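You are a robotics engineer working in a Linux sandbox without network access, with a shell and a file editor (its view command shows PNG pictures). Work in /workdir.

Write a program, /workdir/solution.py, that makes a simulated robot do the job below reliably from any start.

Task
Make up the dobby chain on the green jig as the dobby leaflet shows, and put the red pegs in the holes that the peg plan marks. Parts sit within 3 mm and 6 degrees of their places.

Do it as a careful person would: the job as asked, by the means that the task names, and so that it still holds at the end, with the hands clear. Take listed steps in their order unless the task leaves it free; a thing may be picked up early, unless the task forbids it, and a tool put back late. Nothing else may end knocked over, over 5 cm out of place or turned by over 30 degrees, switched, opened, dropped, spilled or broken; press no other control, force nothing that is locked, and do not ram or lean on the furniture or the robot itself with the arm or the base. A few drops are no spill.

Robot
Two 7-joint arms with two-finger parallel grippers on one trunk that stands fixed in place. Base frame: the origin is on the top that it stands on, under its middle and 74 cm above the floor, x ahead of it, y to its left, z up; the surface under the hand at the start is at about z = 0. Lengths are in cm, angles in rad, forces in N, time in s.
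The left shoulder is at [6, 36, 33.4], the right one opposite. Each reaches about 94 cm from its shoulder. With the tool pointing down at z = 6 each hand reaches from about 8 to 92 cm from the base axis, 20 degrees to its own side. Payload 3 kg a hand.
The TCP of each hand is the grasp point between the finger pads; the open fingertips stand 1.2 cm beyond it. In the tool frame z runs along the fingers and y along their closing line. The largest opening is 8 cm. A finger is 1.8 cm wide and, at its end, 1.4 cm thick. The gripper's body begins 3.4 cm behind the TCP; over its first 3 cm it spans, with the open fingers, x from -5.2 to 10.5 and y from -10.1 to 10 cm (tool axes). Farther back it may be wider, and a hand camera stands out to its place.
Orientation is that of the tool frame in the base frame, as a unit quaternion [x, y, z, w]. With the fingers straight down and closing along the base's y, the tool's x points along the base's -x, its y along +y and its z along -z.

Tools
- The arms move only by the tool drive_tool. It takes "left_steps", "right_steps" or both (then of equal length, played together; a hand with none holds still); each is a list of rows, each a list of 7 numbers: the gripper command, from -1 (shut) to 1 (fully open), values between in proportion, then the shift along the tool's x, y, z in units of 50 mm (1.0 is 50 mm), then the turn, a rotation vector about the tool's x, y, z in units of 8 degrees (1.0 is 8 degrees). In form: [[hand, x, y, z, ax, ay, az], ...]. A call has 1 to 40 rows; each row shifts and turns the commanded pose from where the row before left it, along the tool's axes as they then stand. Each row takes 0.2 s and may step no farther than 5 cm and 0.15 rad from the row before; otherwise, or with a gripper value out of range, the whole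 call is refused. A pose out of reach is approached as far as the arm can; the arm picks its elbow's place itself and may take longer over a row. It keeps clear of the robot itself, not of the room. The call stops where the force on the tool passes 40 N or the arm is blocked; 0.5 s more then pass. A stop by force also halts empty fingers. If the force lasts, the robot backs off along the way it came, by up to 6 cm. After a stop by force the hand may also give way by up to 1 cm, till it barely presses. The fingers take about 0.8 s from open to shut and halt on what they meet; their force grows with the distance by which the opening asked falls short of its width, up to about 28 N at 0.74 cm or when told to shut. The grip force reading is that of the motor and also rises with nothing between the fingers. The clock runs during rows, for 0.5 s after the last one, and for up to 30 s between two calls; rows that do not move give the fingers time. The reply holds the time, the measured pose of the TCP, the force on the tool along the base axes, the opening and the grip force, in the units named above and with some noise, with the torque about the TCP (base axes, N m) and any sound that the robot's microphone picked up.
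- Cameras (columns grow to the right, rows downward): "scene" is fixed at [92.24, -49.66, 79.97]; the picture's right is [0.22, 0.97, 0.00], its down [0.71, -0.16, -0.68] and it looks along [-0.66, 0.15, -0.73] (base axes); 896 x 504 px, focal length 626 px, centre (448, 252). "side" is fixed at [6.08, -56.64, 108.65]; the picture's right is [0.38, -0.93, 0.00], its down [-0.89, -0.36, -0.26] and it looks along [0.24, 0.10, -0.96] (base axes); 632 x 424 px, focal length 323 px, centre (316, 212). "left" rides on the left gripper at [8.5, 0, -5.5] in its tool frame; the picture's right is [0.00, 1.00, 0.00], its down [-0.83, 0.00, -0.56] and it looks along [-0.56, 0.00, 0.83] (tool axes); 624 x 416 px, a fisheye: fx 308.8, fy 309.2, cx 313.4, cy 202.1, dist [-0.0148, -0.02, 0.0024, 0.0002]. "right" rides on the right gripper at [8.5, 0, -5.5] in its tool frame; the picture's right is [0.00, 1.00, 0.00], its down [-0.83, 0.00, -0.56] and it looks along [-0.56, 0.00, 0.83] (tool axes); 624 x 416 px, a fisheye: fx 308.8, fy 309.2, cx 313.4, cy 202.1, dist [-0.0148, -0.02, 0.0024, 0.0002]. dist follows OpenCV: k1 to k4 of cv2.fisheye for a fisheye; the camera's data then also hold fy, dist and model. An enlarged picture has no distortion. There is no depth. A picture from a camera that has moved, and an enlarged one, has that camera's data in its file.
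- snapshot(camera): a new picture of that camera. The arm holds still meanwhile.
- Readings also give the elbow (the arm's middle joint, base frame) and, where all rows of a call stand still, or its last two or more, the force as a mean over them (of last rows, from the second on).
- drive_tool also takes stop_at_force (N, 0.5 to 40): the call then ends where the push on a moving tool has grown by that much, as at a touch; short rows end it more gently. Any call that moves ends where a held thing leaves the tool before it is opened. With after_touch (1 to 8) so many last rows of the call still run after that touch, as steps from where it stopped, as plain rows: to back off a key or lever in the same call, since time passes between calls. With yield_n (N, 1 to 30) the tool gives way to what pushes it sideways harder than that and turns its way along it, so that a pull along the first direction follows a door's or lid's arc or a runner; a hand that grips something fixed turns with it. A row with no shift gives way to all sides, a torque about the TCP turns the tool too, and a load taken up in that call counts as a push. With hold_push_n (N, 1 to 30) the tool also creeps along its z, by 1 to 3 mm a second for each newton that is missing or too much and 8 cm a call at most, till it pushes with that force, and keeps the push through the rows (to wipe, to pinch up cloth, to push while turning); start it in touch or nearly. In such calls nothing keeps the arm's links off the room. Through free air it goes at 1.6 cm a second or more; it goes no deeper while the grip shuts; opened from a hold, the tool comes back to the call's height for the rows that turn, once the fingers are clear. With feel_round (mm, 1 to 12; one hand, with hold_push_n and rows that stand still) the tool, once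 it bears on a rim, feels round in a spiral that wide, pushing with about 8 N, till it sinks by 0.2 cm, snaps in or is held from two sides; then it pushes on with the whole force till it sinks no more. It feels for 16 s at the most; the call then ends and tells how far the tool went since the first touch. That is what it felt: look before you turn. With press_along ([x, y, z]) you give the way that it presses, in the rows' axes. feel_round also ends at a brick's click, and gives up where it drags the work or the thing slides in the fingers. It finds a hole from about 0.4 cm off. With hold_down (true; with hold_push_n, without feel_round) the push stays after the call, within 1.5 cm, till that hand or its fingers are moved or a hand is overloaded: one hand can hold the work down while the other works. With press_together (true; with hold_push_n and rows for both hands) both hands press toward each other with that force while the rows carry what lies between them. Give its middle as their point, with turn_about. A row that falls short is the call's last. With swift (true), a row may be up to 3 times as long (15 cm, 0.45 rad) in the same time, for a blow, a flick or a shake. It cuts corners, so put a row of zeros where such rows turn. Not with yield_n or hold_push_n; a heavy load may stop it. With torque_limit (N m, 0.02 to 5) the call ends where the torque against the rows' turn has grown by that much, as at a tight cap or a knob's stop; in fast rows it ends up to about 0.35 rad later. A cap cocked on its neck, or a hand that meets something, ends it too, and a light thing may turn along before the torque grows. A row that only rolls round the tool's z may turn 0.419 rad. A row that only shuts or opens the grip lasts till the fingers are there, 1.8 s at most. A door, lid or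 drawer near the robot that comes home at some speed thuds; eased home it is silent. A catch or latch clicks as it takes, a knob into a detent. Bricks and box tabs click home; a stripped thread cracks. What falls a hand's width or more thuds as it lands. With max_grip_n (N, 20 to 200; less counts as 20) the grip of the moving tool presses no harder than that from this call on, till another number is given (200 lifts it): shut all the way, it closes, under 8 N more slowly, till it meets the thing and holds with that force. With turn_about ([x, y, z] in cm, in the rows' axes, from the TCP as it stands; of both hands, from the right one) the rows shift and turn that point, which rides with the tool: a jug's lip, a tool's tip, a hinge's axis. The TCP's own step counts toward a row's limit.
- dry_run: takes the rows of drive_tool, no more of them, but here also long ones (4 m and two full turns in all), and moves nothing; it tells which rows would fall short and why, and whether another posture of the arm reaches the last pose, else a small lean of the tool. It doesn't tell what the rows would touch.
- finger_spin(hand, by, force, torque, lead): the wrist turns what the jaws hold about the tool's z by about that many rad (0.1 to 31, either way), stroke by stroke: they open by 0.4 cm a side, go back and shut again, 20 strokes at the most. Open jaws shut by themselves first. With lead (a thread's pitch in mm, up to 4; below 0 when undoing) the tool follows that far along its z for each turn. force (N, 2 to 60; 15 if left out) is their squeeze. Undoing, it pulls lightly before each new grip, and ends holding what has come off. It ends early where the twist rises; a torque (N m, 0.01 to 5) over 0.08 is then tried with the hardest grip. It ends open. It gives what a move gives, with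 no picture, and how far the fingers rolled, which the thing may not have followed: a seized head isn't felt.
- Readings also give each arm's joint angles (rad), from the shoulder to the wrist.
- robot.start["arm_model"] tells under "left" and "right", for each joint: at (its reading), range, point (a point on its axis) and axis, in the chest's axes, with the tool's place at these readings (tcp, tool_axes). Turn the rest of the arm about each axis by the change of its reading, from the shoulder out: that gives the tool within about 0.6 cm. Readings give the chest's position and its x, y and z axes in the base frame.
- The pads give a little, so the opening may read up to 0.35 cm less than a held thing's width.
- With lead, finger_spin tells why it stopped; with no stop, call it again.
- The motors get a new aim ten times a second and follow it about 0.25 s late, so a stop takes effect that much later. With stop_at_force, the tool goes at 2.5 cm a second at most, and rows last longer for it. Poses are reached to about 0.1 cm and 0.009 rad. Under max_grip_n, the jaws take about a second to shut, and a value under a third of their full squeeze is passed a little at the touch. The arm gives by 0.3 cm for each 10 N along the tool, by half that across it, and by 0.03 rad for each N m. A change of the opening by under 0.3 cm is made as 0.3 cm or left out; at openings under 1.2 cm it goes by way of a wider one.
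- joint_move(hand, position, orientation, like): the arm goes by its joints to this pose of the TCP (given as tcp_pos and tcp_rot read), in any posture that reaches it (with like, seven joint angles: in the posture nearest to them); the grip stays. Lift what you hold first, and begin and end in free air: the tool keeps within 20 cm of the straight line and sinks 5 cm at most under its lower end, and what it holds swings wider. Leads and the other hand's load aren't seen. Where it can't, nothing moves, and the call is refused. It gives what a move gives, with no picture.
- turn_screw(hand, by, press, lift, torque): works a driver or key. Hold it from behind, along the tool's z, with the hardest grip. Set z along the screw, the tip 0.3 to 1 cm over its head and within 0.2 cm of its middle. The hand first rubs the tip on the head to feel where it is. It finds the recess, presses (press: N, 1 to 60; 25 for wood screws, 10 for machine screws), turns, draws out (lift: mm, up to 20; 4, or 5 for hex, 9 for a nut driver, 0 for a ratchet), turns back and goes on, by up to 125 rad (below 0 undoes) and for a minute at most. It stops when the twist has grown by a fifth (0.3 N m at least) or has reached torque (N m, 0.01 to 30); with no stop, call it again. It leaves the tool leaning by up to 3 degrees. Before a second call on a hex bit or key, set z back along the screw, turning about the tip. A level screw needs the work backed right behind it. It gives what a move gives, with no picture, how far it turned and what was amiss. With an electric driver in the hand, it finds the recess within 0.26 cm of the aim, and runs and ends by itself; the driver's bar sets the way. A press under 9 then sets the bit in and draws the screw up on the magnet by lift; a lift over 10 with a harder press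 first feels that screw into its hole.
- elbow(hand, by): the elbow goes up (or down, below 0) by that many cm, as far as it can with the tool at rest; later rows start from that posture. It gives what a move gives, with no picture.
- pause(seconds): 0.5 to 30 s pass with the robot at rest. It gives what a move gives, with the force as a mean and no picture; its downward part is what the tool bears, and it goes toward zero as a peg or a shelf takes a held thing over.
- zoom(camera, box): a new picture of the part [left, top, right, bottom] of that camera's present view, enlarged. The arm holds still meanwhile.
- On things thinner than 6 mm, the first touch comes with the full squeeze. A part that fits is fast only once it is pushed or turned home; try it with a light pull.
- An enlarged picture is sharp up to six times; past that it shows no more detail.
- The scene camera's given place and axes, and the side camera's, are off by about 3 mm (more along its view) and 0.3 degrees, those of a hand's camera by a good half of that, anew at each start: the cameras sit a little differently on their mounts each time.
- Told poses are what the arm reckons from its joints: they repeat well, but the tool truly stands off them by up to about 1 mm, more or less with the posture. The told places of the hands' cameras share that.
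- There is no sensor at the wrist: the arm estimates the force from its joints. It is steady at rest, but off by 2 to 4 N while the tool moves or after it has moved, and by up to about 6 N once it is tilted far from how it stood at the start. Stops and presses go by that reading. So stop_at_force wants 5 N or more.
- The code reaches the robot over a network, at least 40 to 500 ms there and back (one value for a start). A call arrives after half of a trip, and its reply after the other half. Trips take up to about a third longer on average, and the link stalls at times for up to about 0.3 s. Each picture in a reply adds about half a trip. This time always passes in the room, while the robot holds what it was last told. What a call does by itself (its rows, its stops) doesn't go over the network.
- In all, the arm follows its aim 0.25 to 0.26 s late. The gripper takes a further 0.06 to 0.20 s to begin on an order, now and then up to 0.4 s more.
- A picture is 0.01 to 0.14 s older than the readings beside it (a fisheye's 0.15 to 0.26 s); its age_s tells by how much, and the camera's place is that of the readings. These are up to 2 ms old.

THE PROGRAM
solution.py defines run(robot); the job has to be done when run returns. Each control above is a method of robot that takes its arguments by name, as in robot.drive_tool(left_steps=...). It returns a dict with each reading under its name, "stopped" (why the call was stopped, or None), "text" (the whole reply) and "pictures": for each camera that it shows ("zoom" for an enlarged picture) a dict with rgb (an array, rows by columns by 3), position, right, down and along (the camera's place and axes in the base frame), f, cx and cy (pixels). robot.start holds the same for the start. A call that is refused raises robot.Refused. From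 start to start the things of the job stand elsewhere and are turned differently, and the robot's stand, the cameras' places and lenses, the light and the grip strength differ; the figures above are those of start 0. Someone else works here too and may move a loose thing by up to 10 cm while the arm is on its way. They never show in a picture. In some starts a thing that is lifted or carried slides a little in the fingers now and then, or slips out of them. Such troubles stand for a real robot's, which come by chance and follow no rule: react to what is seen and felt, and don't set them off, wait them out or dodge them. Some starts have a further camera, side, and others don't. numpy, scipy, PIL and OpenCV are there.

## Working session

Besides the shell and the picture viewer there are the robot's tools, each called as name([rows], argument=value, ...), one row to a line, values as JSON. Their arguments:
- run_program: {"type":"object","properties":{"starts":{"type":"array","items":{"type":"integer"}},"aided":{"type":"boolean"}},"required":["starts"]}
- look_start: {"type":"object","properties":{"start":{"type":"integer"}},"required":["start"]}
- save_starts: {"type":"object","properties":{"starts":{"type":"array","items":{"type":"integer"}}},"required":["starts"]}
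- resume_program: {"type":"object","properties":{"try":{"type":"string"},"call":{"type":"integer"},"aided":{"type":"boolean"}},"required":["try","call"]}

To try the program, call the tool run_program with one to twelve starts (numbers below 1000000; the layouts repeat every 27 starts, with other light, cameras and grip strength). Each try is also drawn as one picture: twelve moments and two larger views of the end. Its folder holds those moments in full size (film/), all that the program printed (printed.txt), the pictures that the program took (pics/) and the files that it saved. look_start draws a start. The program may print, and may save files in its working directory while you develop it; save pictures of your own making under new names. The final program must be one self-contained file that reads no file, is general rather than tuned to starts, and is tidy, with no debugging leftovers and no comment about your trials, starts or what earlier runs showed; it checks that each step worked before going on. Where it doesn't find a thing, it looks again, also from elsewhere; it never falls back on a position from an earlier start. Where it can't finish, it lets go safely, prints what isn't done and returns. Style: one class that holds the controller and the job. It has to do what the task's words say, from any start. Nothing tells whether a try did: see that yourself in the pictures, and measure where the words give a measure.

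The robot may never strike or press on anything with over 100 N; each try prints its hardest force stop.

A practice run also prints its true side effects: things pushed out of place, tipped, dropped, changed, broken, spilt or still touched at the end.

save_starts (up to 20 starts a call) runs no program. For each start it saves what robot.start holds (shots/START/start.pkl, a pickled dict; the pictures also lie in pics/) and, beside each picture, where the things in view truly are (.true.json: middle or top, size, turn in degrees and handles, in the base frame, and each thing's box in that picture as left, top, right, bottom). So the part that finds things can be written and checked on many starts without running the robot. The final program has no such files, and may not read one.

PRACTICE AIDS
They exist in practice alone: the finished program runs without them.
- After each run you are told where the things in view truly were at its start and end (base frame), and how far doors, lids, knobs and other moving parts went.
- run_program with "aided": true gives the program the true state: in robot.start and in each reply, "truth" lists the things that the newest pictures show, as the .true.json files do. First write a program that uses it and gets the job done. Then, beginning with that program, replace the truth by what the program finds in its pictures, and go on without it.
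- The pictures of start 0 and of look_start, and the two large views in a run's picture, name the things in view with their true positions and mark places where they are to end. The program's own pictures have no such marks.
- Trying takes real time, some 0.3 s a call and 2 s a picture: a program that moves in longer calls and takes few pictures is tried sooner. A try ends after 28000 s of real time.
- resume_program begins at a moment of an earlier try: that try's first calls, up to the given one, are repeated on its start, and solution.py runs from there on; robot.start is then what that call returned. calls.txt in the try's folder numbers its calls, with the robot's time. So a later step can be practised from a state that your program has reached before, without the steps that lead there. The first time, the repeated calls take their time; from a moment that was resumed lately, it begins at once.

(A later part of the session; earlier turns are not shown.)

```bash
cd /workdir && cat src/55_handling.py src/60_motion.py
```

```text
# ---------------------------------------------------------------- holding parts

SLACK = 0.3
HOVER_HEIGHT = 8.6
STAND_OFF = 11.0
DRAW = 4.0
# What may follow a pick, the best first: seat the part, pass it to the other hand, or rest it on the table.
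WAYS = ("seat", "pass", "rest")
# Ever freer departures from a listed grasp: roll, twist and pitch in degrees, and a lift.
WRIGGLES = (np.zeros((1, 4)), lattice((0, -7, 7, -13, 13), (0,), (0,), (0,)),
            lattice((0, -7, 7), (0, -10, 10, -20, 20), (0, -2, 2), (0, 0.2)))


def laden(kind, grasp):
    """The hand with a part in it, as balls in the tool frame."""
    balls = PART_BALLS[kind]
    return np.vstack([COARSE_HAND, np.c_[carry(inverse(grasp.pose), balls[:, :3]), balls[:, 3]]])


def tool_options(kind, grasp, poses, boxes, rise, wriggle=(0, 0, 0, 0)):
    """The tool poses that hold a part in one of these poses with the hand clear of the boxes.

    The hand has to be clear when raised by rise. With a wriggle it comes a little askew, and the
    part rights itself between the pads. Each option has a cost and the room at its sides.
    """
    roll, twist, pitch, lift = np.multiply(wriggle, (1, grasp.width < 1.5, 1, 1))
    skew = shift(z=0.9) @ turn("x", roll) @ turn("z", twist) @ shift(z=-0.9)
    tools = (poses[:, None] @ SPINS[kind] @ grasp.pose @ turn("y", pitch) @ skew).reshape(-1, 4, 4)
    tools[:, 2, 3] += lift + abs(np.radians(roll)) * min(grasp.width / 2 + 1.6, 2.0) * (kind != "lag")
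    opening = grasp.width + SLACK + 1.8 * abs(np.radians(twist))
    numbers = np.flatnonzero((tools[:, 2, 2] < -0.5) & (column_clearance(tools, opening + 1) > 0))
    if not len(numbers):
        return []
    balls = hand_balls(opening)
    numbers = numbers[clearance(shift(z=rise) @ tools[numbers], balls, boxes) > 0]
    if not len(numbers):
        return []
    gaps = np.minimum(clearance(shift(z=0.7) @ tools[numbers], balls, boxes), 1.0)
    askew = 0.3 * abs(roll) + 0.15 * abs(twist) + 8 * lift
    return [Record(tool=tools[n], number=n // len(SPINS[kind]), grasp=grasp, skew=skew, opening=opening, gap=gap,
                   cost=8 * max(0.7 - gap, 0) ** 2 + 1.5 * (1 + tools[n, 2, 2]) + askew)
            for n, gap in zip(numbers, gaps)]


def leeway(points, boxes):
    """How free a part at these points lies of the arms' columns and of what rises beside it."""
    column = np.hypot(points[:, 0] - ARM_BASE[0, 3], np.abs(points[:, 1]) + ARM_BASE[1, 3])
    walls = [b for b in boxes if b.pose[2, 3] + np.abs(b.pose[2, :3]) @ b.half + b.rounding > points[0, 2]]
    return np.minimum(np.minimum(column - 12, 1.5 * box_distance(points, walls)), 6)


def finger_spots(kind, pose, boxes):
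    """Where a fingertip can draw a part toward more leeway: spot, draw, cost and whether it is on the part."""
    radius = PART_BALLS[kind][0, 3]
    spine = carry(pose, np.linspace(*PART_BALLS[kind][[0, -1], :3], 13))
    for heading in range(0, 360, 20):
        frame = shift(*pose[:2, 3], lowest(kind, pose)) @ turn("z", heading)
        along, across, _ = carry(inverse(frame), spine).T
        spots = [(x, y, 0.75, DRAW * X / 2) for x, y in zip(along[::3], across[::3])
                 if not (kind == "link" and pose[2, 2] < -0.5)]
        for side in np.linspace(across.min() - 1.2, across.max() + 1.2, 13):
            reach = (radius + 1.25) ** 2 - (across - side) ** 2
            backs = np.where(reach > 0, along - np.sqrt(np.abs(reach)), np.inf)
            normal = unit(np.array([along[backs.argmin()] - backs.min(), across[backs.argmin()] - side, 0]))
            spots.append((backs.min(), side, 0.25, DRAW * normal[0] * unit(normal + X) / (1 + abs(side) / 2)))
        for x, y, z, slide in spots:
            before, *after = leeway(carry(frame, np.outer((0, 0.5, 1), slide) + 0.4 * Z), boxes)
            if min(after) > before and after[1] > before + 0.15:
                yield carry(frame, [(x, y, z)])[0], DRAW * frame[:3, 0], 2 * (before - after[1]), z > 0.5


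def nudge_options(kind, pose, boxes):
    """Tool poses that set one fingertip of the open hand behind a part or on it, each with its draw."""
    yaw, pitch, side = lattice(range(0, 360, 10), (0, -14, -26, 15, 30, 44), (-1, 1)).T
    attitudes = np.array([turn("z", a) @ DOWN @ turn("y", b) for a, b in zip(yaw, pitch)])
    edges = np.c_[-0.8 * np.sign(pitch), 4.7 * side, np.full(len(side), FINGER_TIP)]
    middles = edges * (0, 1, 0.4)
    balls, options = hand_balls(8.0), []
    for spot, draw, cost, on_top in sorted(finger_spots(kind, pose, boxes), key=lambda entry: entry[2]):
        tools = attitudes.copy()
        tools[:, :2, 3] = spot[:2] - np.einsum("nij,nj->ni", tools[:, :2, :3], edges if on_top else middles)
        tools[:, 2, 3] = spot[2] - carry(attitudes, finger_balls(8.0)[:, :3])[..., 2].min(1)
        for share in (0, 0.5, 1):
            others = boxes + moved(pose, BODIES[kind] if share == 0 and not on_top else [])
            tools = tools[column_clearance(shift(*share * draw) @ tools, 8.0) > 0]
            if len(tools):
                tools = tools[clearance(shift(*share * draw) @ tools, balls, others) > 0.05]
        options += [Record(tool=tool, grasp=Record(pose=inverse(pose) @ tool, penalty=0.0), opening=8.0, draw=draw,
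                           cost=cost + 3 * (1 + tool[2, 2]) - 0.5 * abs(unit(draw) @ tool[:3, 1])) for tool in tools]
        if len(options) > 150:
            break
    return options


def reach_cost(hand, tool):
    """A guess at how hard a tool pose is for an arm."""
    outward = tool[:2, 3] - (MIRROR[hand] @ ARM_BASE)[:2, 3]
    wrist = np.linalg.norm(outward - 20 * tool[:2, 2])
    return 0.08 * (max(36 - wrist, 0) + max(wrist - 64, 0)) + 0.3 * (1 + unit(outward) @ tool[:2, 0])


def second_grasps(kind, held, grasp):
    """Tool poses in the part's frame at which another hand can take a held part in this grasp."""
    tools = SPINS[kind] @ grasp.pose
    tools = tools[tools[:, :3, 2] @ held.pose[:3, 2] < 0.6]
    if not len(tools):
        return tools
    relative = inverse(held.pose) @ tools
    balls = np.vstack([hand_balls(grasp.width + 1.2), finger_balls(grasp.width)])
    boxes = hand_boxes(held.width + 1.0) + hand_boxes(held.width)[:4]
    gaps = np.min([clearance(path, balls, boxes) for back in (0, 2.5, 6)
                   for path in (relative @ shift(z=-back), shift(z=back) @ relative)], 0)
    return tools[[n for n in np.argsort(-gaps)[:2] if gaps[n] > 0.15]]


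def meeting_poses(giver, held, taken, spots):
    """Poses of a part in the air for a hand-over, those that suit both arms best first."""
    poses = np.tile(np.eye(4), (600, 1, 1))
    poses[:, :3, :3] = Rotation.random(600, random_state=0).as_matrix()
    merit = 0
    for hand, grasp in ((giver, held), (OTHER[giver], taken)):
        tools = MIRROR[hand] @ poses @ grasp
        merit = merit + tools[:, :3, 2] @ (0.1, 0.8, -0.6) + 0.15 * tools[:, 2, 0]
    return [shift(*spot) @ poses[n] for first in (0, 8, 16) for spot in spots
            for n in np.argsort(-merit)[first:first + 8]]


# ---------------------------------------------------------------- controller and job

class DobbyChain:
    """Drives the two arms and does the job. A step that fails raises RuntimeError."""

    def __init__(self, robot):
        self.robot = robot
        self.reading = robot.start
        self.random = np.random.default_rng(0)
        self.opening = dict.fromkeys(HANDS, 8.0)
        self.load = dict.fromkeys(HANDS)
        self.camera_error = {hand: np.zeros(3) for hand in HANDS}
        self.cast, self.lens = {}, {}
        self.way_out = {hand: [] for hand in HANDS}
        self.active = "right"
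        self.jig = None
        self.tall, self.low = [card_zone(-200, 200), block((-12, 75), (-200, 200), (0, 15))], []
        self.parts, self.places = [], []
        self.setbacks = []
        self.known = {}

    # ------------------------------------------------------------ readings and plain moves

    def call(self, control, **arguments):
        self.reading = {**self.reading, **getattr(self.robot, control)(**arguments)}
        return self.reading

    def tool(self, hand):
        pose = shift(*self.reading[f"{hand}_tcp_pos"])
        pose[:3, :3] = Rotation.from_quat(self.reading[f"{hand}_tcp_rot"]).as_matrix()
        return pose

    def posture(self, hand):
        return np.array(self.reading[f"{hand}_joint angles"])

    def width(self, hand):
        return self.reading[f"{hand}_width"]

    def rows(self, hand, goal, step):
        """Rows of drive_tool for a straight line from where the tool is."""
        start = self.tool(hand)
        way, spin = difference(start, goal)
        count = int(max(np.linalg.norm(way) / step, np.linalg.norm(spin) / min(0.13, step / 8))) + 1
        poses = between(start, goal, count + 1)
        steps = inverse(poses[:-1]) @ poses[1:]
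        turns = Rotation.from_matrix(steps[:, :3, :3]).as_rotvec(degrees=True)
        return np.c_[np.full(count, self.opening[hand] / 4 - 1), steps[:, :3, 3] / 5, turns / 8].tolist()

    def line(self, hand, goal, step=2.5, **guard):
        """Go straight to a pose; tells whether the hand got there."""
        rows = self.rows(hand, goal, step)
        for first in range(0, len(rows), 40):
            if self.call("drive_tool", **{f"{hand}_steps": rows[first:first + 40]}, **guard)["stopped"]:
                break
        way, spin = difference(self.tool(hand), goal)
        return np.linalg.norm(way) < 0.45 and np.linalg.norm(spin) < 0.05

    def set_fingers(self, hand, opening):
        self.opening[hand] = opening
        self.call("drive_tool", **{f"{hand}_steps": [[opening / 4 - 1, 0, 0, 0, 0, 0, 0]]})

    def open_wide(self, hand):
        if self.opening[hand] < 8:
            self.set_fingers(hand, 8.0)

    # ------------------------------------------------------------ moves through the room

    def room(self, hand, postures, balls, other=None, close=False, opening=8.0):
        """Clearance to spare in each posture; below zero there is too little.

        balls stand for the hand with its load and other for the other arm, parked if left out.
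        Close to the work less room will do, and the hand is checked apart.
        """
        frames = link_frames(hand, postures)
        arm = arm_points(frames)
        points = np.concatenate([arm[:, ARM_LINK > 1], carry(frames[:, 8], balls[:, :3])], 1)
        radii = np.r_[ARM_RADIUS[ARM_LINK > 1], balls[:, 3]]
        margin = 0.8 if close and other is not None else 2.3
        other = whole_arm(OTHER[hand], PARKED) if other is None else other
        palm = carry(frames[:, 8], COARSE_HAND[:, :3])
        gaps = box_distance(points, FIXTURES + AIRWAY + self.tall, 12) - radii
        return np.min([gaps[:, :-len(balls)].min(1) - 0.8 if close else gaps.min(1) - 1.5,
                       ball_gap(points, radii, other) - margin,
                       ball_gap(palm, COARSE_HAND[:, 3], other[np.flatnonzero(SHOULDER)]) - 4.3,
                       column_clearance(frames[:, 8], opening),
                       self_clearance(frames, arm, palm)], 0)

    def bulk(self, hand):
        load = self.load[hand]
        return COARSE_HAND if load is None else laden(load.kind, load)

    def route(self, hand, goal, margin):
        """Postures from here to the goal with clear straight stretches between (RRT-Connect), or None."""
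        start, balls = self.posture(hand), self.bulk(hand)
        other = whole_arm(OTHER[hand], self.posture(OTHER[hand]), self.bulk(OTHER[hand]))
        ends = self.room(hand, [start, goal], balls, other)

        def extend(first, second):
            path = np.linspace(first, second, int(np.abs(second - first).max() / 0.04) + 2)
            # Close to its ends a path needs no more room than they have.
            wanted = np.min([np.minimum(margin, spare - 0.3 + 2 * margin * np.abs(path - end).max(1))
                             for spare, end in zip(ends, (start, goal))], 0)
            blocked = np.flatnonzero(self.room(hand, path, balls, other) < wanted)
            return (second, True) if not len(blocked) else (path[max(blocked[0] - 2, 0)], False)

        def grow(tree, aim):
            branch = min(tree, key=lambda b: np.square(b[-1] - aim).sum())
            reached, arrived = extend(branch[-1], aim)
            tree.append(branch + [reached])
            return arrived

        trees = [[start]], [[goal]]
        for attempt in range(600):
            near, far = trees[::1 if attempt % 2 else -1]
            if attempt:
                aim = start + (goal - start) * self.random.random()
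                aim = aim + self.random.normal(0, min(0.15 + attempt / 60, 1.3), 7)
                grow(near, np.clip(aim, JOINT_RANGE[0] + 0.15, JOINT_RANGE[1] - 0.15))
            if grow(far, near[-1][-1]):
                break
        else:
            return None
        path = trees[0][-1] + trees[1][-1][-2::-1]
        if len(path) > 2:
            path = [q for pair in zip(path, path[1:]) for q in np.linspace(*pair, 4)[:-1]] + [goal]
        kept = [0]
        while kept[-1] < len(path) - 1:
            later = range(len(path) - 1, kept[-1] + 1, -1)
            kept.append(next((n for n in later if extend(path[kept[-1]], path[n])[1]), kept[-1] + 1))
        return [path[n] for n in kept[1:]]

    def hop(self, hand, goal, halvings=4):
        """One straight stretch in joint space; tells whether the arm came to lie as asked.

        The stretch is halved while the tool would swing wide or dip, or the move is refused.
        """
        start = self.posture(hand)
        tools = link_frames(hand, np.linspace(start, goal, 9))[:, 8]
        points, span = tools[:, :3, 3], np.abs(goal - start).max()
        swing = np.linalg.norm(points - np.linspace(points[0], points[-1], 9), axis=1).max()
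        dip = points[[0, -1], 2].min() - points[:, 2].min()
        if not (swing < 14 and dip < 3 and span < 2.8 and self.joint_move(hand, tools[-1], goal)):
            if halvings and span > 0.25:
                return all(self.hop(hand, end, halvings - 1) for end in ((start + goal) / 2, goal))
            if span < 0.5:
                self.line(hand, tools[-1])
        astray = np.linalg.norm(whole_arm(hand, self.posture(hand)) - whole_arm(hand, goal), axis=1)
        return astray[np.argmax(ARM_LINK == 3):].max() < 4

    def joint_move(self, hand, tool, posture):
        """Tells whether the robot took the move."""
        try:
            reading = self.call("joint_move", hand=hand, position=tool[:3, 3].tolist(), like=posture.tolist(),
                                orientation=Rotation.from_matrix(tool[:3, :3]).as_quat().tolist())
        except self.robot.Refused:
            return False
        if reading["stopped"]:
            raise RuntimeError(f"the {hand} arm was stopped on its way")
        return True

    def reach(self, hand, goal, alone=True):
        """Take an arm to a posture and tell whether it got there; unless they work together, the other parks."""
        if alone:
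            self.travel(OTHER[hand], PARKED, alone=False)
            self.active = hand
        if np.abs(self.posture(hand) - goal).max() < (0.2 if goal is PARKED else 0.005):
            return True
        for margin in (1.5, 1.0, 2.5, 0.5, 1.5):
            path = self.route(hand, goal, margin)
            if path and all(self.hop(hand, posture) for posture in path):
                return True
        return False

    def travel(self, hand, goal, alone=True):
        if not self.reach(hand, goal, alone):
            raise RuntimeError(f"the {hand} arm did not get where it was sent")

    def free_postures(self, hand, tool, balls, other=None):
        """Postures for this tool pose that a long move may end in, the easiest first."""
        postures = postures_for(hand, tool)
        if len(postures):
            postures = postures[self.room(hand, postures, balls, other) > 0.5]
        return postures[np.argsort(awkwardness(postures) + 0.15 * np.abs(postures - self.posture(hand)).max(1))]
```

```bash
cd /workdir && cat src/65_seeing.py src/70_planning.py
```

```text
    # ------------------------------------------------------------ looking

    def raw_picture(self, hand, point=None, radius=None):
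        """A picture from a hand at rest, enlarged to this radius round a point if one is given."""
        self.call("pause", seconds=0.5)
        if point is None:
            self.lens[hand] = self.call("snapshot", camera=hand)["pictures"][hand]
            return make_view(self.lens[hand])
        lens, camera = make_view(self.lens[hand]), self.tool(hand) @ CAMERA_MOUNT
        lens.origin, lens.axes = camera[:3, 3], camera[:3, :3].T
        size = np.array(lens.rgb.shape[1::-1])
        half = np.clip(lens.focal[0] * radius / np.linalg.norm(point - lens.origin), 52, 170)
        centre = np.clip(project(lens, point), half + 1, size - half - 1)
        corners = np.r_[centre - half, centre + half].round().astype(int).tolist()
        return make_view(self.call("zoom", camera=hand, box=corners)["pictures"]["zoom"])

    def develop(self, hand, view, tool):
        view.origin = view.origin - tool[:3, :3] @ self.camera_error[hand]
        view.smooth = cv2.GaussianBlur(view.rgb.astype(np.float32), (0, 0), 0.7)
        view.maps = colour_maps(view.rgb, self.cast[hand])
        view.blocks = hand_blocks(tool, self.width(hand))
        view.balls = np.vstack([whole_arm(OTHER[hand], self.posture(OTHER[hand])),
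                                whole_arm(hand, self.posture(hand))[:24]])
        return view

    def picture(self, hand, point=None, radius=None):
        view = self.raw_picture(hand, point, radius)
        return self.develop(hand, view, self.tool(hand))

    def face(self, point, distance, leans=(0, 15, 30), sides=range(0, 360, 45), hands=None):
        """Point the camera of whichever hand gets there easily at a spot; returns that hand."""
        point = np.array(point, float)
        tools = camera_poses(point, distance, leans, sides)
        for some, hand in product((tools[:5], tools[5:]), hands or (self.active, OTHER[self.active])):
            for tool in some:
                for posture in self.free_postures(hand, tool, COARSE_HAND)[:1]:
                    arms = np.vstack([whole_arm(OTHER[hand], PARKED), whole_arm(hand, posture)[:len(ARM_BALLS)]])
                    blind = hidden((tool @ CAMERA_MOUNT)[:3, 3], point[None], FIXTURES[1:], arms)[0]
                    if awkwardness(posture)[0] < 2.5 and not blind and self.reach(hand, posture):
                        self.open_wide(hand)
                        return hand
        return None

    def views_of(self, *aims):
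        """Pictures for aims of a point, a distance, an enlargement's radius and perhaps leans and sides."""
        views = []
        for point, distance, radius, *bearing in aims:
            hand = self.face(point, distance, *bearing)
            if hand:
                views.append(self.picture(hand, np.array(point) if radius else None, radius))
        return views

    def calibrate(self, hand):
        """Learn a camera's colour cast from the table and its place from the finger pads."""
        shots = []
        for x, y in ((26, 0), (26, -12), (30, -24)):
            if self.face(carry(MIRROR[hand], [(x, y, 0)])[0], 36, hands=[hand]):
                shots.append((self.raw_picture(hand), self.tool(hand)))
        if not shots:
            raise RuntimeError(f"the {hand} camera can't be brought over the table")
        self.cast[hand] = np.median([table_hue(view.rgb) for view, _ in shots], 0)
        for view, tool in shots:
            self.develop(hand, view, tool)
            view.origin, view.axes = carry(inverse(tool), [view.origin])[0], view.axes @ tool[:3, :3]
            view.blocks = view.balls = ()
        pads = fit([view for view, _ in shots], np.eye(4), PADS, (0.3, 0.3, 0.3, 0, 0, 0), (0.6, 0.25, 0.12))
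        if pads.quality > 0.35:
            self.camera_error[hand] = pads.pose[:3, 3]

    def locate_jig(self):
        for y in (-22, 10, -45):
            rough = find_jig(self.views_of(((30, y, 0), 60, None)))
            if rough is not None:
                top = rough[:3, 3] + (0, 0, 1.8)
                views = self.views_of((top, 30, None), (top, 30, 15))
                found = fit(views, rough, MODELS["jig"], (1, 1, 0, 0, 0, 3), (1.5, 0.5, 0.2))
                if found.quality > 0.35:
                    return found.pose
        raise RuntimeError("the green jig was not found")

    def read_plan(self, plan):
        middle = carry(plan, PLAN_MARKS).mean(0)
        front = np.degrees(np.arctan2(plan[1, 0], plan[0, 0])) + 180
        for distance, side in ((34, 0), (40, 15), (30, -15)):
            for view in self.views_of((middle, distance, 14, (50, 40, 30), (front + side, front - 20, front + 20))):
                found = fit([view], plan, MODELS["plan"], (0.5, 0.5, 0, 0, 0, 2), (1.0, 0.4))
                marks = read_marks(view, found.pose)
                if marks is not None:
                    return marks
        raise RuntimeError("the peg plan could not be read")

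    def obstacles(self, but=()):
        """Boxes for the table and everything on it but some parts."""
        parts = [b for part in self.parts if not any(part is other for other in but)
                 for b in moved(part.pose, BODIES[part.kind])]
        return FIXTURES + self.tall + self.low + parts

    def supports(self):
        lags = [b for part in self.parts if part.kind == "lag" for b in moved(part.pose, [box(np.eye(4), LAG_HALF)])
                if abs(part.pose[2, 2]) > 0.9]
        return [b for b in self.low if b.half[:2].min() > 1.05] + lags

    def blind_spot_views(self, views, xs, ys):
        """Further pictures, of what these views leave unseen within some limits."""
        grid = chart(views, xs, ys, 1.0, FIXTURES[1:] + self.tall)
        blind = (sum(grid.weights) < 0.5) & (box_distance(grid.points + (0, 0, 2), FIXTURES[1:] + self.tall) > 1)
        more = []
        for _ in range(10):
            if not blind.any():
                break
            spot = grid.points.reshape(-1, 3)[np.argmax(blind * ndimage.uniform_filter(1.0 * blind, 7))]
            blind &= np.linalg.norm(grid.points - spot, axis=-1) > 5
            for view in self.views_of((spot + (0, 0, 1), 32, None, (0, 15, 30, 42))):
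                blind &= chart([view], xs, ys, 1.0, FIXTURES[1:] + self.tall).weights[0] < 0.3
                more.append(view)
        return more

    def survey(self, margin):
        """Look over the table, so much beyond the usual, and list the parts on it and in the chain."""
        x, y = self.jig[:2, 3]
        spots = carry(self.jig, np.c_[SURVEY_SPOTS, np.zeros(len(SURVEY_SPOTS))])
        spots[:, :2] += self.random.uniform(-3, 3, 2)
        views = self.views_of(*[(spot, 34, None) for spot in spots])
        cards = find_cards(views, self.jig)
        if len(cards) == len(CARD_SIZES):
            self.tall = [b for name, pose in cards.items() for b in moved(pose, BODIES[name])] + neighbours(y)
        xs, ys = (max(x - 31 - margin, REAR_EDGE), x + 19 + margin), (y - 53 - margin, y + 46 + margin)
        views += self.blind_spot_views(views, xs, ys)
        self.low = moved(self.jig, BODIES["jig"])
        self.low += [b for pose in find_racks(views, self.jig) for b in moved(pose, BODIES["rack"])]
        if not self.places:
            if "plan" not in cards:
                raise RuntimeError("the peg plan was not found")
            self.places = chain_places(self.jig, self.read_plan(cards["plan"]))
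        spares = self.take_stock(views, (REAR_EDGE, xs[1] + 10), np.add(ys, (-4, 6)))
        for part in [part for part in self.parts if not part.certain]:
            self.inspect(part)
        for part in spares:
            if sum(other.certain for other in self.loose(part.kind)) < len(self.open_places(part.kind)):
                self.parts.append(part)
                self.inspect(part)

    def take_stock(self, views, xs, ys):
        """List the parts that these views show within some limits; returns the next best guesses."""
        known, self.parts, spares = [part for part in self.parts if part.certain], [], []
        for kind in KINDS:
            places = [place for place in self.places if place.kind == kind]
            boxes, supports = self.obstacles()[1:], self.supports()
            grid = chart(views, xs, ys, 0.3 if kind == "lag" else 0.2, boxes, supports)
            label = moved(self.jig, [block((-11.4, -8.6), (-10.5, 10.5), (-1, 3))] if kind == "link" else [])
            poses = [place.pose for place in places] + resting_poses(grid, kind, len(places) + 10, label)
            reaches = (1.5, 0.7, 0.3) if kind == "lag" else (0.7, 0.3)
            matches = [match(facing(views, pose, boxes), kind, pose, (0.5, 0.5, 0.15, 0, 0, 8), reaches, boxes)
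                       for pose in poses]
            for found in matches:
                found.part = next((part for part in known if part.kind == kind and unmoved(part, found.pose)), None)
                found.quality *= 1.5 if found.part else 1
            for rank, found in enumerate(distinct(kind, matches, len(places) + 2, 0.22)):
                plain = (kind != "link" and found.quality > 0.45 and found.pose[2, 2] > 0.9
                         and lowest(kind, found.pose) < 0.3)
                part = found.part or Record(kind=kind, pose=settled(kind, found.pose, supports), place=None, certain=plain)
                (self.parts if rank < len(places) else spares).append(part)
        return spares

    def inspect(self, part, stray=2.0):
        """Look closely, from three sides, at how a part lies; forget it if it isn't there within stray."""
        kind, (x, y, z) = part.kind, part.pose[:3, 3]
        distance, radius = (30, 11 + stray) if kind == "lag" else (22, 2 + stray)
        views = self.views_of(*[((x, y, z), distance, radius, *bearing) for bearing in (
            ((0, 15, 30),), ((32, 20), (90, 45, 135)), ((32, 20), (-90, -45, -135)))])
        boxes = self.obstacles(but=[part])[1:]
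        span = radius + 1
        supports = [b for b in self.supports() if not np.allclose(b.pose, part.pose)]
        grid = chart(views, (x - span, x + span), (y - span, y + span), 0.2, boxes, supports)
        poses = [part.pose] + [pose for pose in resting_poses(grid, kind, 2) if np.hypot(*pose[:2, 3] - (x, y)) < stray]
        level = [match(views, kind, pose, (0.5, 0.5, 0.1, 0, 0, 12), (1.0, 0.6, 0.4), boxes) for pose in poses]
        askew = [match(views, kind, found.pose, (0.5, 0.5, 0.5, 15, 15, 12), (1.0, 0.6, 0.4), boxes) for found in level]
        for found in askew:
            propped = clearance(found.pose, PART_BALLS[kind], boxes) < 0.3 and lowest(kind, found.pose) > -0.3
            found.quality *= 0.85 * propped
        best = distinct(kind, level + askew, 1, 0.3)
        if not best:
            self.forget(part)
            return
        part.pose, part.certain = settled(kind, best[0].pose, supports), best[0].quality > 0.4
        part.place = next((place for place in self.open_places(kind) if sits_in(place, part.pose)), None)

    def forget(self, part):
        self.parts = [other for other in self.parts if other is not part]

    def open_places(self, kind):
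        return [place for place in self.places
                if place.kind == kind and not any(part.place is place for part in self.parts)]

    # ------------------------------------------------------------ choosing how to move a part

    def stance(self, hand, kind, option, boxes):
        """A tool option with the way in to it and a posture to start from, or None."""
        tool, bulk = option.tool, laden(kind, option.grasp)
        if not len(postures_for(hand, tool)):
            return None
        over = shift(z=3.8) @ tool
        rise = max(HOVER_HEIGHT - (carry(over, bulk[:, :3])[:, 2] - bulk[:, 3]).min(), 2.5)
        balls = hand_balls(option.opening)
        slants = [np.zeros(2), unit((self.jig - tool)[:2, 3]), 1.3 * unit((tool - MIRROR[hand] @ ARM_BASE)[:2, 3])]
        for slant in slants + ([-unit(tool[:2, 2])] if tool[2, 2] > -0.97 else []):
            hover = shift(*rise * slant, rise) @ over
            path = np.concatenate([between(hover, over, 3), between(over, tool, 3)[1:]])
            if clearance(path[:-1], balls, boxes).min() < 0:
                continue
            starts = self.free_postures(hand, hover, bulk)
            starts = postures = np.vstack([starts[:3], starts[3::len(starts) // 6 + 1]])
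            for pose in path[[1, 2, 4]]:
                postures = follow(hand, postures, pose)
                reached = np.isfinite(postures[:, 0])
                if reached.any():
                    reached[reached] = self.room(hand, postures[reached], PALM_BALLS, close=True,
                                                 opening=min(option.opening + 1, 8)) > 0
                starts, postures = starts[reached], postures[reached]
            if len(starts):
                strain = np.maximum(awkwardness(starts), awkwardness(postures))
                return Record(**vars(option), hand=hand, over=over, hover=hover, posture=starts[strain.argmin()],
                              strain=0.5 * strain.min())
        return None

    def cheapest(self, hands, kind, options, boxes, onward=None):
        """The best stance among the options; onward prices what follows it, None meaning no way."""
        def guess(hand, option):
            shunned = sum(failed == hand and np.abs(tool - option.tool)[:3, :3].max() < 0.3
                          and np.abs(tool - option.tool).max() < 1.5 for failed, tool in self.setbacks)
            return (option.cost + option.grasp.penalty + reach_cost(hand, option.tool)
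                    + 0.3 * (hand != self.active) + 3 * shunned)

        found, barred = [], set()
        ranked = sorted(((guess(*pair), *pair) for pair in product(hands, options)), key=lambda entry: entry[0])
        for price, hand, option in ranked[:500]:
            if len(found) >= 5 or any(price > best.price - 1.0 for best in found):
                break
            stance = (hand, id(option.grasp)) not in barred and self.stance(hand, kind, option, boxes)
            if stance:
                rest = onward(hand, option.grasp) if onward else Record(price=0.0)
                if rest is None:
                    barred.add((hand, id(option.grasp)))
                else:
                    stance.price = price + stance.strain + rest.price
                    found.append(stance)
        return min(found, key=lambda best: best.price, default=None)

    def way_on(self, hand, kind, grasp, way):
        """The plan for going on in one of the WAYS with a part held like this, or None."""
        key = hand, id(grasp), way
            planner = {"seat": self.plan_seat, "pass": self.plan_pass, "rest": self.plan_rest}[way]
            self.known[key] = planner(hand, kind, grasp)

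    def plan_seat(self, hand, kind, grasp):
        places = self.open_places(kind)
        boxes = self.obstacles(but=self.loose(kind))
        options = tool_options(kind, grasp, np.array([place.pose for place in places]), boxes, 0.3)
        for option in options:
            option.place = places[option.number]
        return self.cheapest([hand], kind, options, boxes)

    def plan_rest(self, hand, kind, grasp, hanging=False):
        """How to lay a part on a clear spot of the table, as far as may be where both arms reach.

        It goes down in one of its ways to rest, or else just as it hangs from the upright hand.
        """
        boxes = self.obstacles()
        rests = [rest for _, _, rests in RESTS[kind] for rest in rests if lowest(kind, rest) > -0.1]
        if hanging:
            pose = DOWN @ inverse(grasp.pose)
            rests = [shift(z=max(-lowest(kind, pose), FINGER_TIP + 0.2)) @ pose]
        poses = np.array([self.jig @ shift(x, y) @ turn("z", yaw) @ rest for rest in rests
                          for x, y, yaw in lattice(range(-12, 9, 4), range(-48, 37, 4), (0, 90))])
        poses = poses[clearance(poses, PART_BALLS[kind], boxes[1:]) > 3.5]
        distances = np.linalg.norm(poses[:, :2, 3] - (34, 0), axis=1)
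        nearest = np.argsort(distances)[:12 * len(rests)]
        options = tool_options(kind, grasp, poses[nearest], boxes, 0.3)
        for option in options:
            option.cost += 0.1 * distances[nearest[option.number]]
        return self.cheapest([hand], kind, options, boxes)

    def plan_pass(self, giver, kind, held):
        for grasp in GRASPS[kind]:
            tools = second_grasps(kind, held, grasp) if grasp.pose[2, 2] < -0.5 else ()
            rest = len(tools) and self.way_on(OTHER[giver], kind, grasp, "seat")
            for taken in tools if rest else ():
                meeting = self.meeting(giver, kind, held, taken)
                if meeting:
                    meeting.grasp = Record(pose=taken, width=grasp.width)
                    meeting.price = grasp.penalty + rest.price
                    return meeting
        return None

    def meeting(self, giver, kind, held, taken):
        """Postures of both arms from which a part can pass from one to the other, or None."""
        taker, bulk = OTHER[giver], laden(kind, held)
        spots = [(36, np.clip(self.jig[1, 3] + side, -14, 20), z) for side, z in ((24, 24), (-24, 24), (24, 34))]
        for pose in meeting_poses(giver, held.pose, taken, spots):
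            giving, taking = pose @ held.pose, pose @ taken
            for offer in self.free_postures(giver, giving, bulk)[:1]:
                arm = whole_arm(giver, offer, bulk)
                for wait in self.free_postures(taker, taking @ shift(z=-STAND_OFF), COARSE_HAND, arm)[:1]:
                    take, leave = follow(taker, wait, taking), follow(giver, offer, giving @ shift(z=-STAND_OFF))
                    strain = awkwardness(np.vstack([offer, wait, take, leave]))
                    if np.all(strain < 4) and min(
                            self.room(taker, take, COARSE_HAND, arm[:len(ARM_BALLS)], close=True),
                            self.room(giver, offer, COARSE_HAND, whole_arm(taker, take)[:len(ARM_BALLS)], close=True),
                            self.room(giver, leave, COARSE_HAND, whole_arm(taker, take), close=True)) > 0:
                        return Record(offer=offer, wait=wait)
        return None

    def plan_pick(self, part, way, boxes):
        grasps = [grasp for grasp in GRASPS[part.kind] if way != "seat" or grasp.pose[2, 2] < -0.5]
        best = None
        for wriggles, enough in zip(WRIGGLES[:3 if way == "rest" else 2], (0, 0.4, 0.1)):
            if best is None or best.gap < enough:
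                options = [option for grasp, wriggle in product(grasps, wriggles)
                           for option in tool_options(part.kind, grasp, part.pose[None], boxes, 0.0, wriggle)]
                best = self.cheapest(HANDS, part.kind, options, boxes,
                                     lambda hand, grasp: self.way_on(hand, part.kind, grasp, way))
        return best

    def chain_to_come(self, kinds):
        return [b for kind in kinds for place in self.open_places(kind) for b in moved(place.pose, BODIES[kind])]

    def loose(self, *kinds):
        return [part for part in self.parts if part.kind in kinds and not part.place]

    def on_jig(self, part):
        return part.pose[2, 3] > 2 and box_distance(part.pose[None, :3, 3], moved(self.jig, BODIES["jig"][:1]))[0] < 4

    def stranded(self, part):
        """Whether a loose part is in the way of the growing chain, or would be put out of reach by it."""
        earlier = KINDS[:KINDS.index(part.kind)]
        if box_distance(part.pose[None, :3, 3], moved(self.jig, BODIES["jig"][:1]))[0] > 11:
            return False
        if self.on_jig(part) and self.chain_to_come(earlier):
            return True
        self.known = {}
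        soon = self.obstacles(but=[part] + self.loose(*earlier)) + self.chain_to_come(earlier)
        late = self.obstacles(but=self.loose(*KINDS)) + self.chain_to_come([*earlier, part.kind])
        return not (self.plan_pick(part, "seat", soon) or self.plan_pick(part, "rest", late))

    def hemming(self, part):
        """The seated lag beside a part that is the least work to take out, after all that sits in it."""
        stacks = [[other for kind in ("peg", "link") for other in self.parts if other.kind == kind and other.place
                   and any(slot is lag.place.pose for slot, _ in other.place.holes)] + [lag]
                  for lag in self.parts if lag.kind == "lag" and lag.place
                  and box_distance(part.pose[None, :3, 3], moved(lag.pose, BODIES["lag"]))[0] < 2]
        return min(stacks, key=len, default=[])

    def next_pick(self, kind):
        """The loose part to take next and how, or None.

        What lies on the jig or has to be reached over it goes first, then parts that need a slanted or
        endwise grasp while there is still room round their places; hemmed-in parts and hand-overs wait.
        """
        def turn_of(plan):
            part, stance = plan
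            failures = sum(np.linalg.norm((tool - part.pose)[:2, 3]) < 2.5 for _, tool in self.setbacks)
            urgent = clearance(stance.tool, PALM_BALLS, self.chain_to_come([kind])) < 0.5
            return (stance.cost - 0.7 * stance.grasp.penalty + 0.3 * (stance.hand != self.active)
                    - 10 * self.on_jig(part) - 6 * urgent + 3 * failures + 8 * (not part.certain))

        self.known = {}
        for way in WAYS:
            plans = [(part, self.plan_pick(part, way, self.obstacles(but=[part]))) for part in self.loose(kind)]
            plans = [plan for plan in plans if plan[1]]
            if plans:
                return min(plans, key=turn_of)
        return None
```

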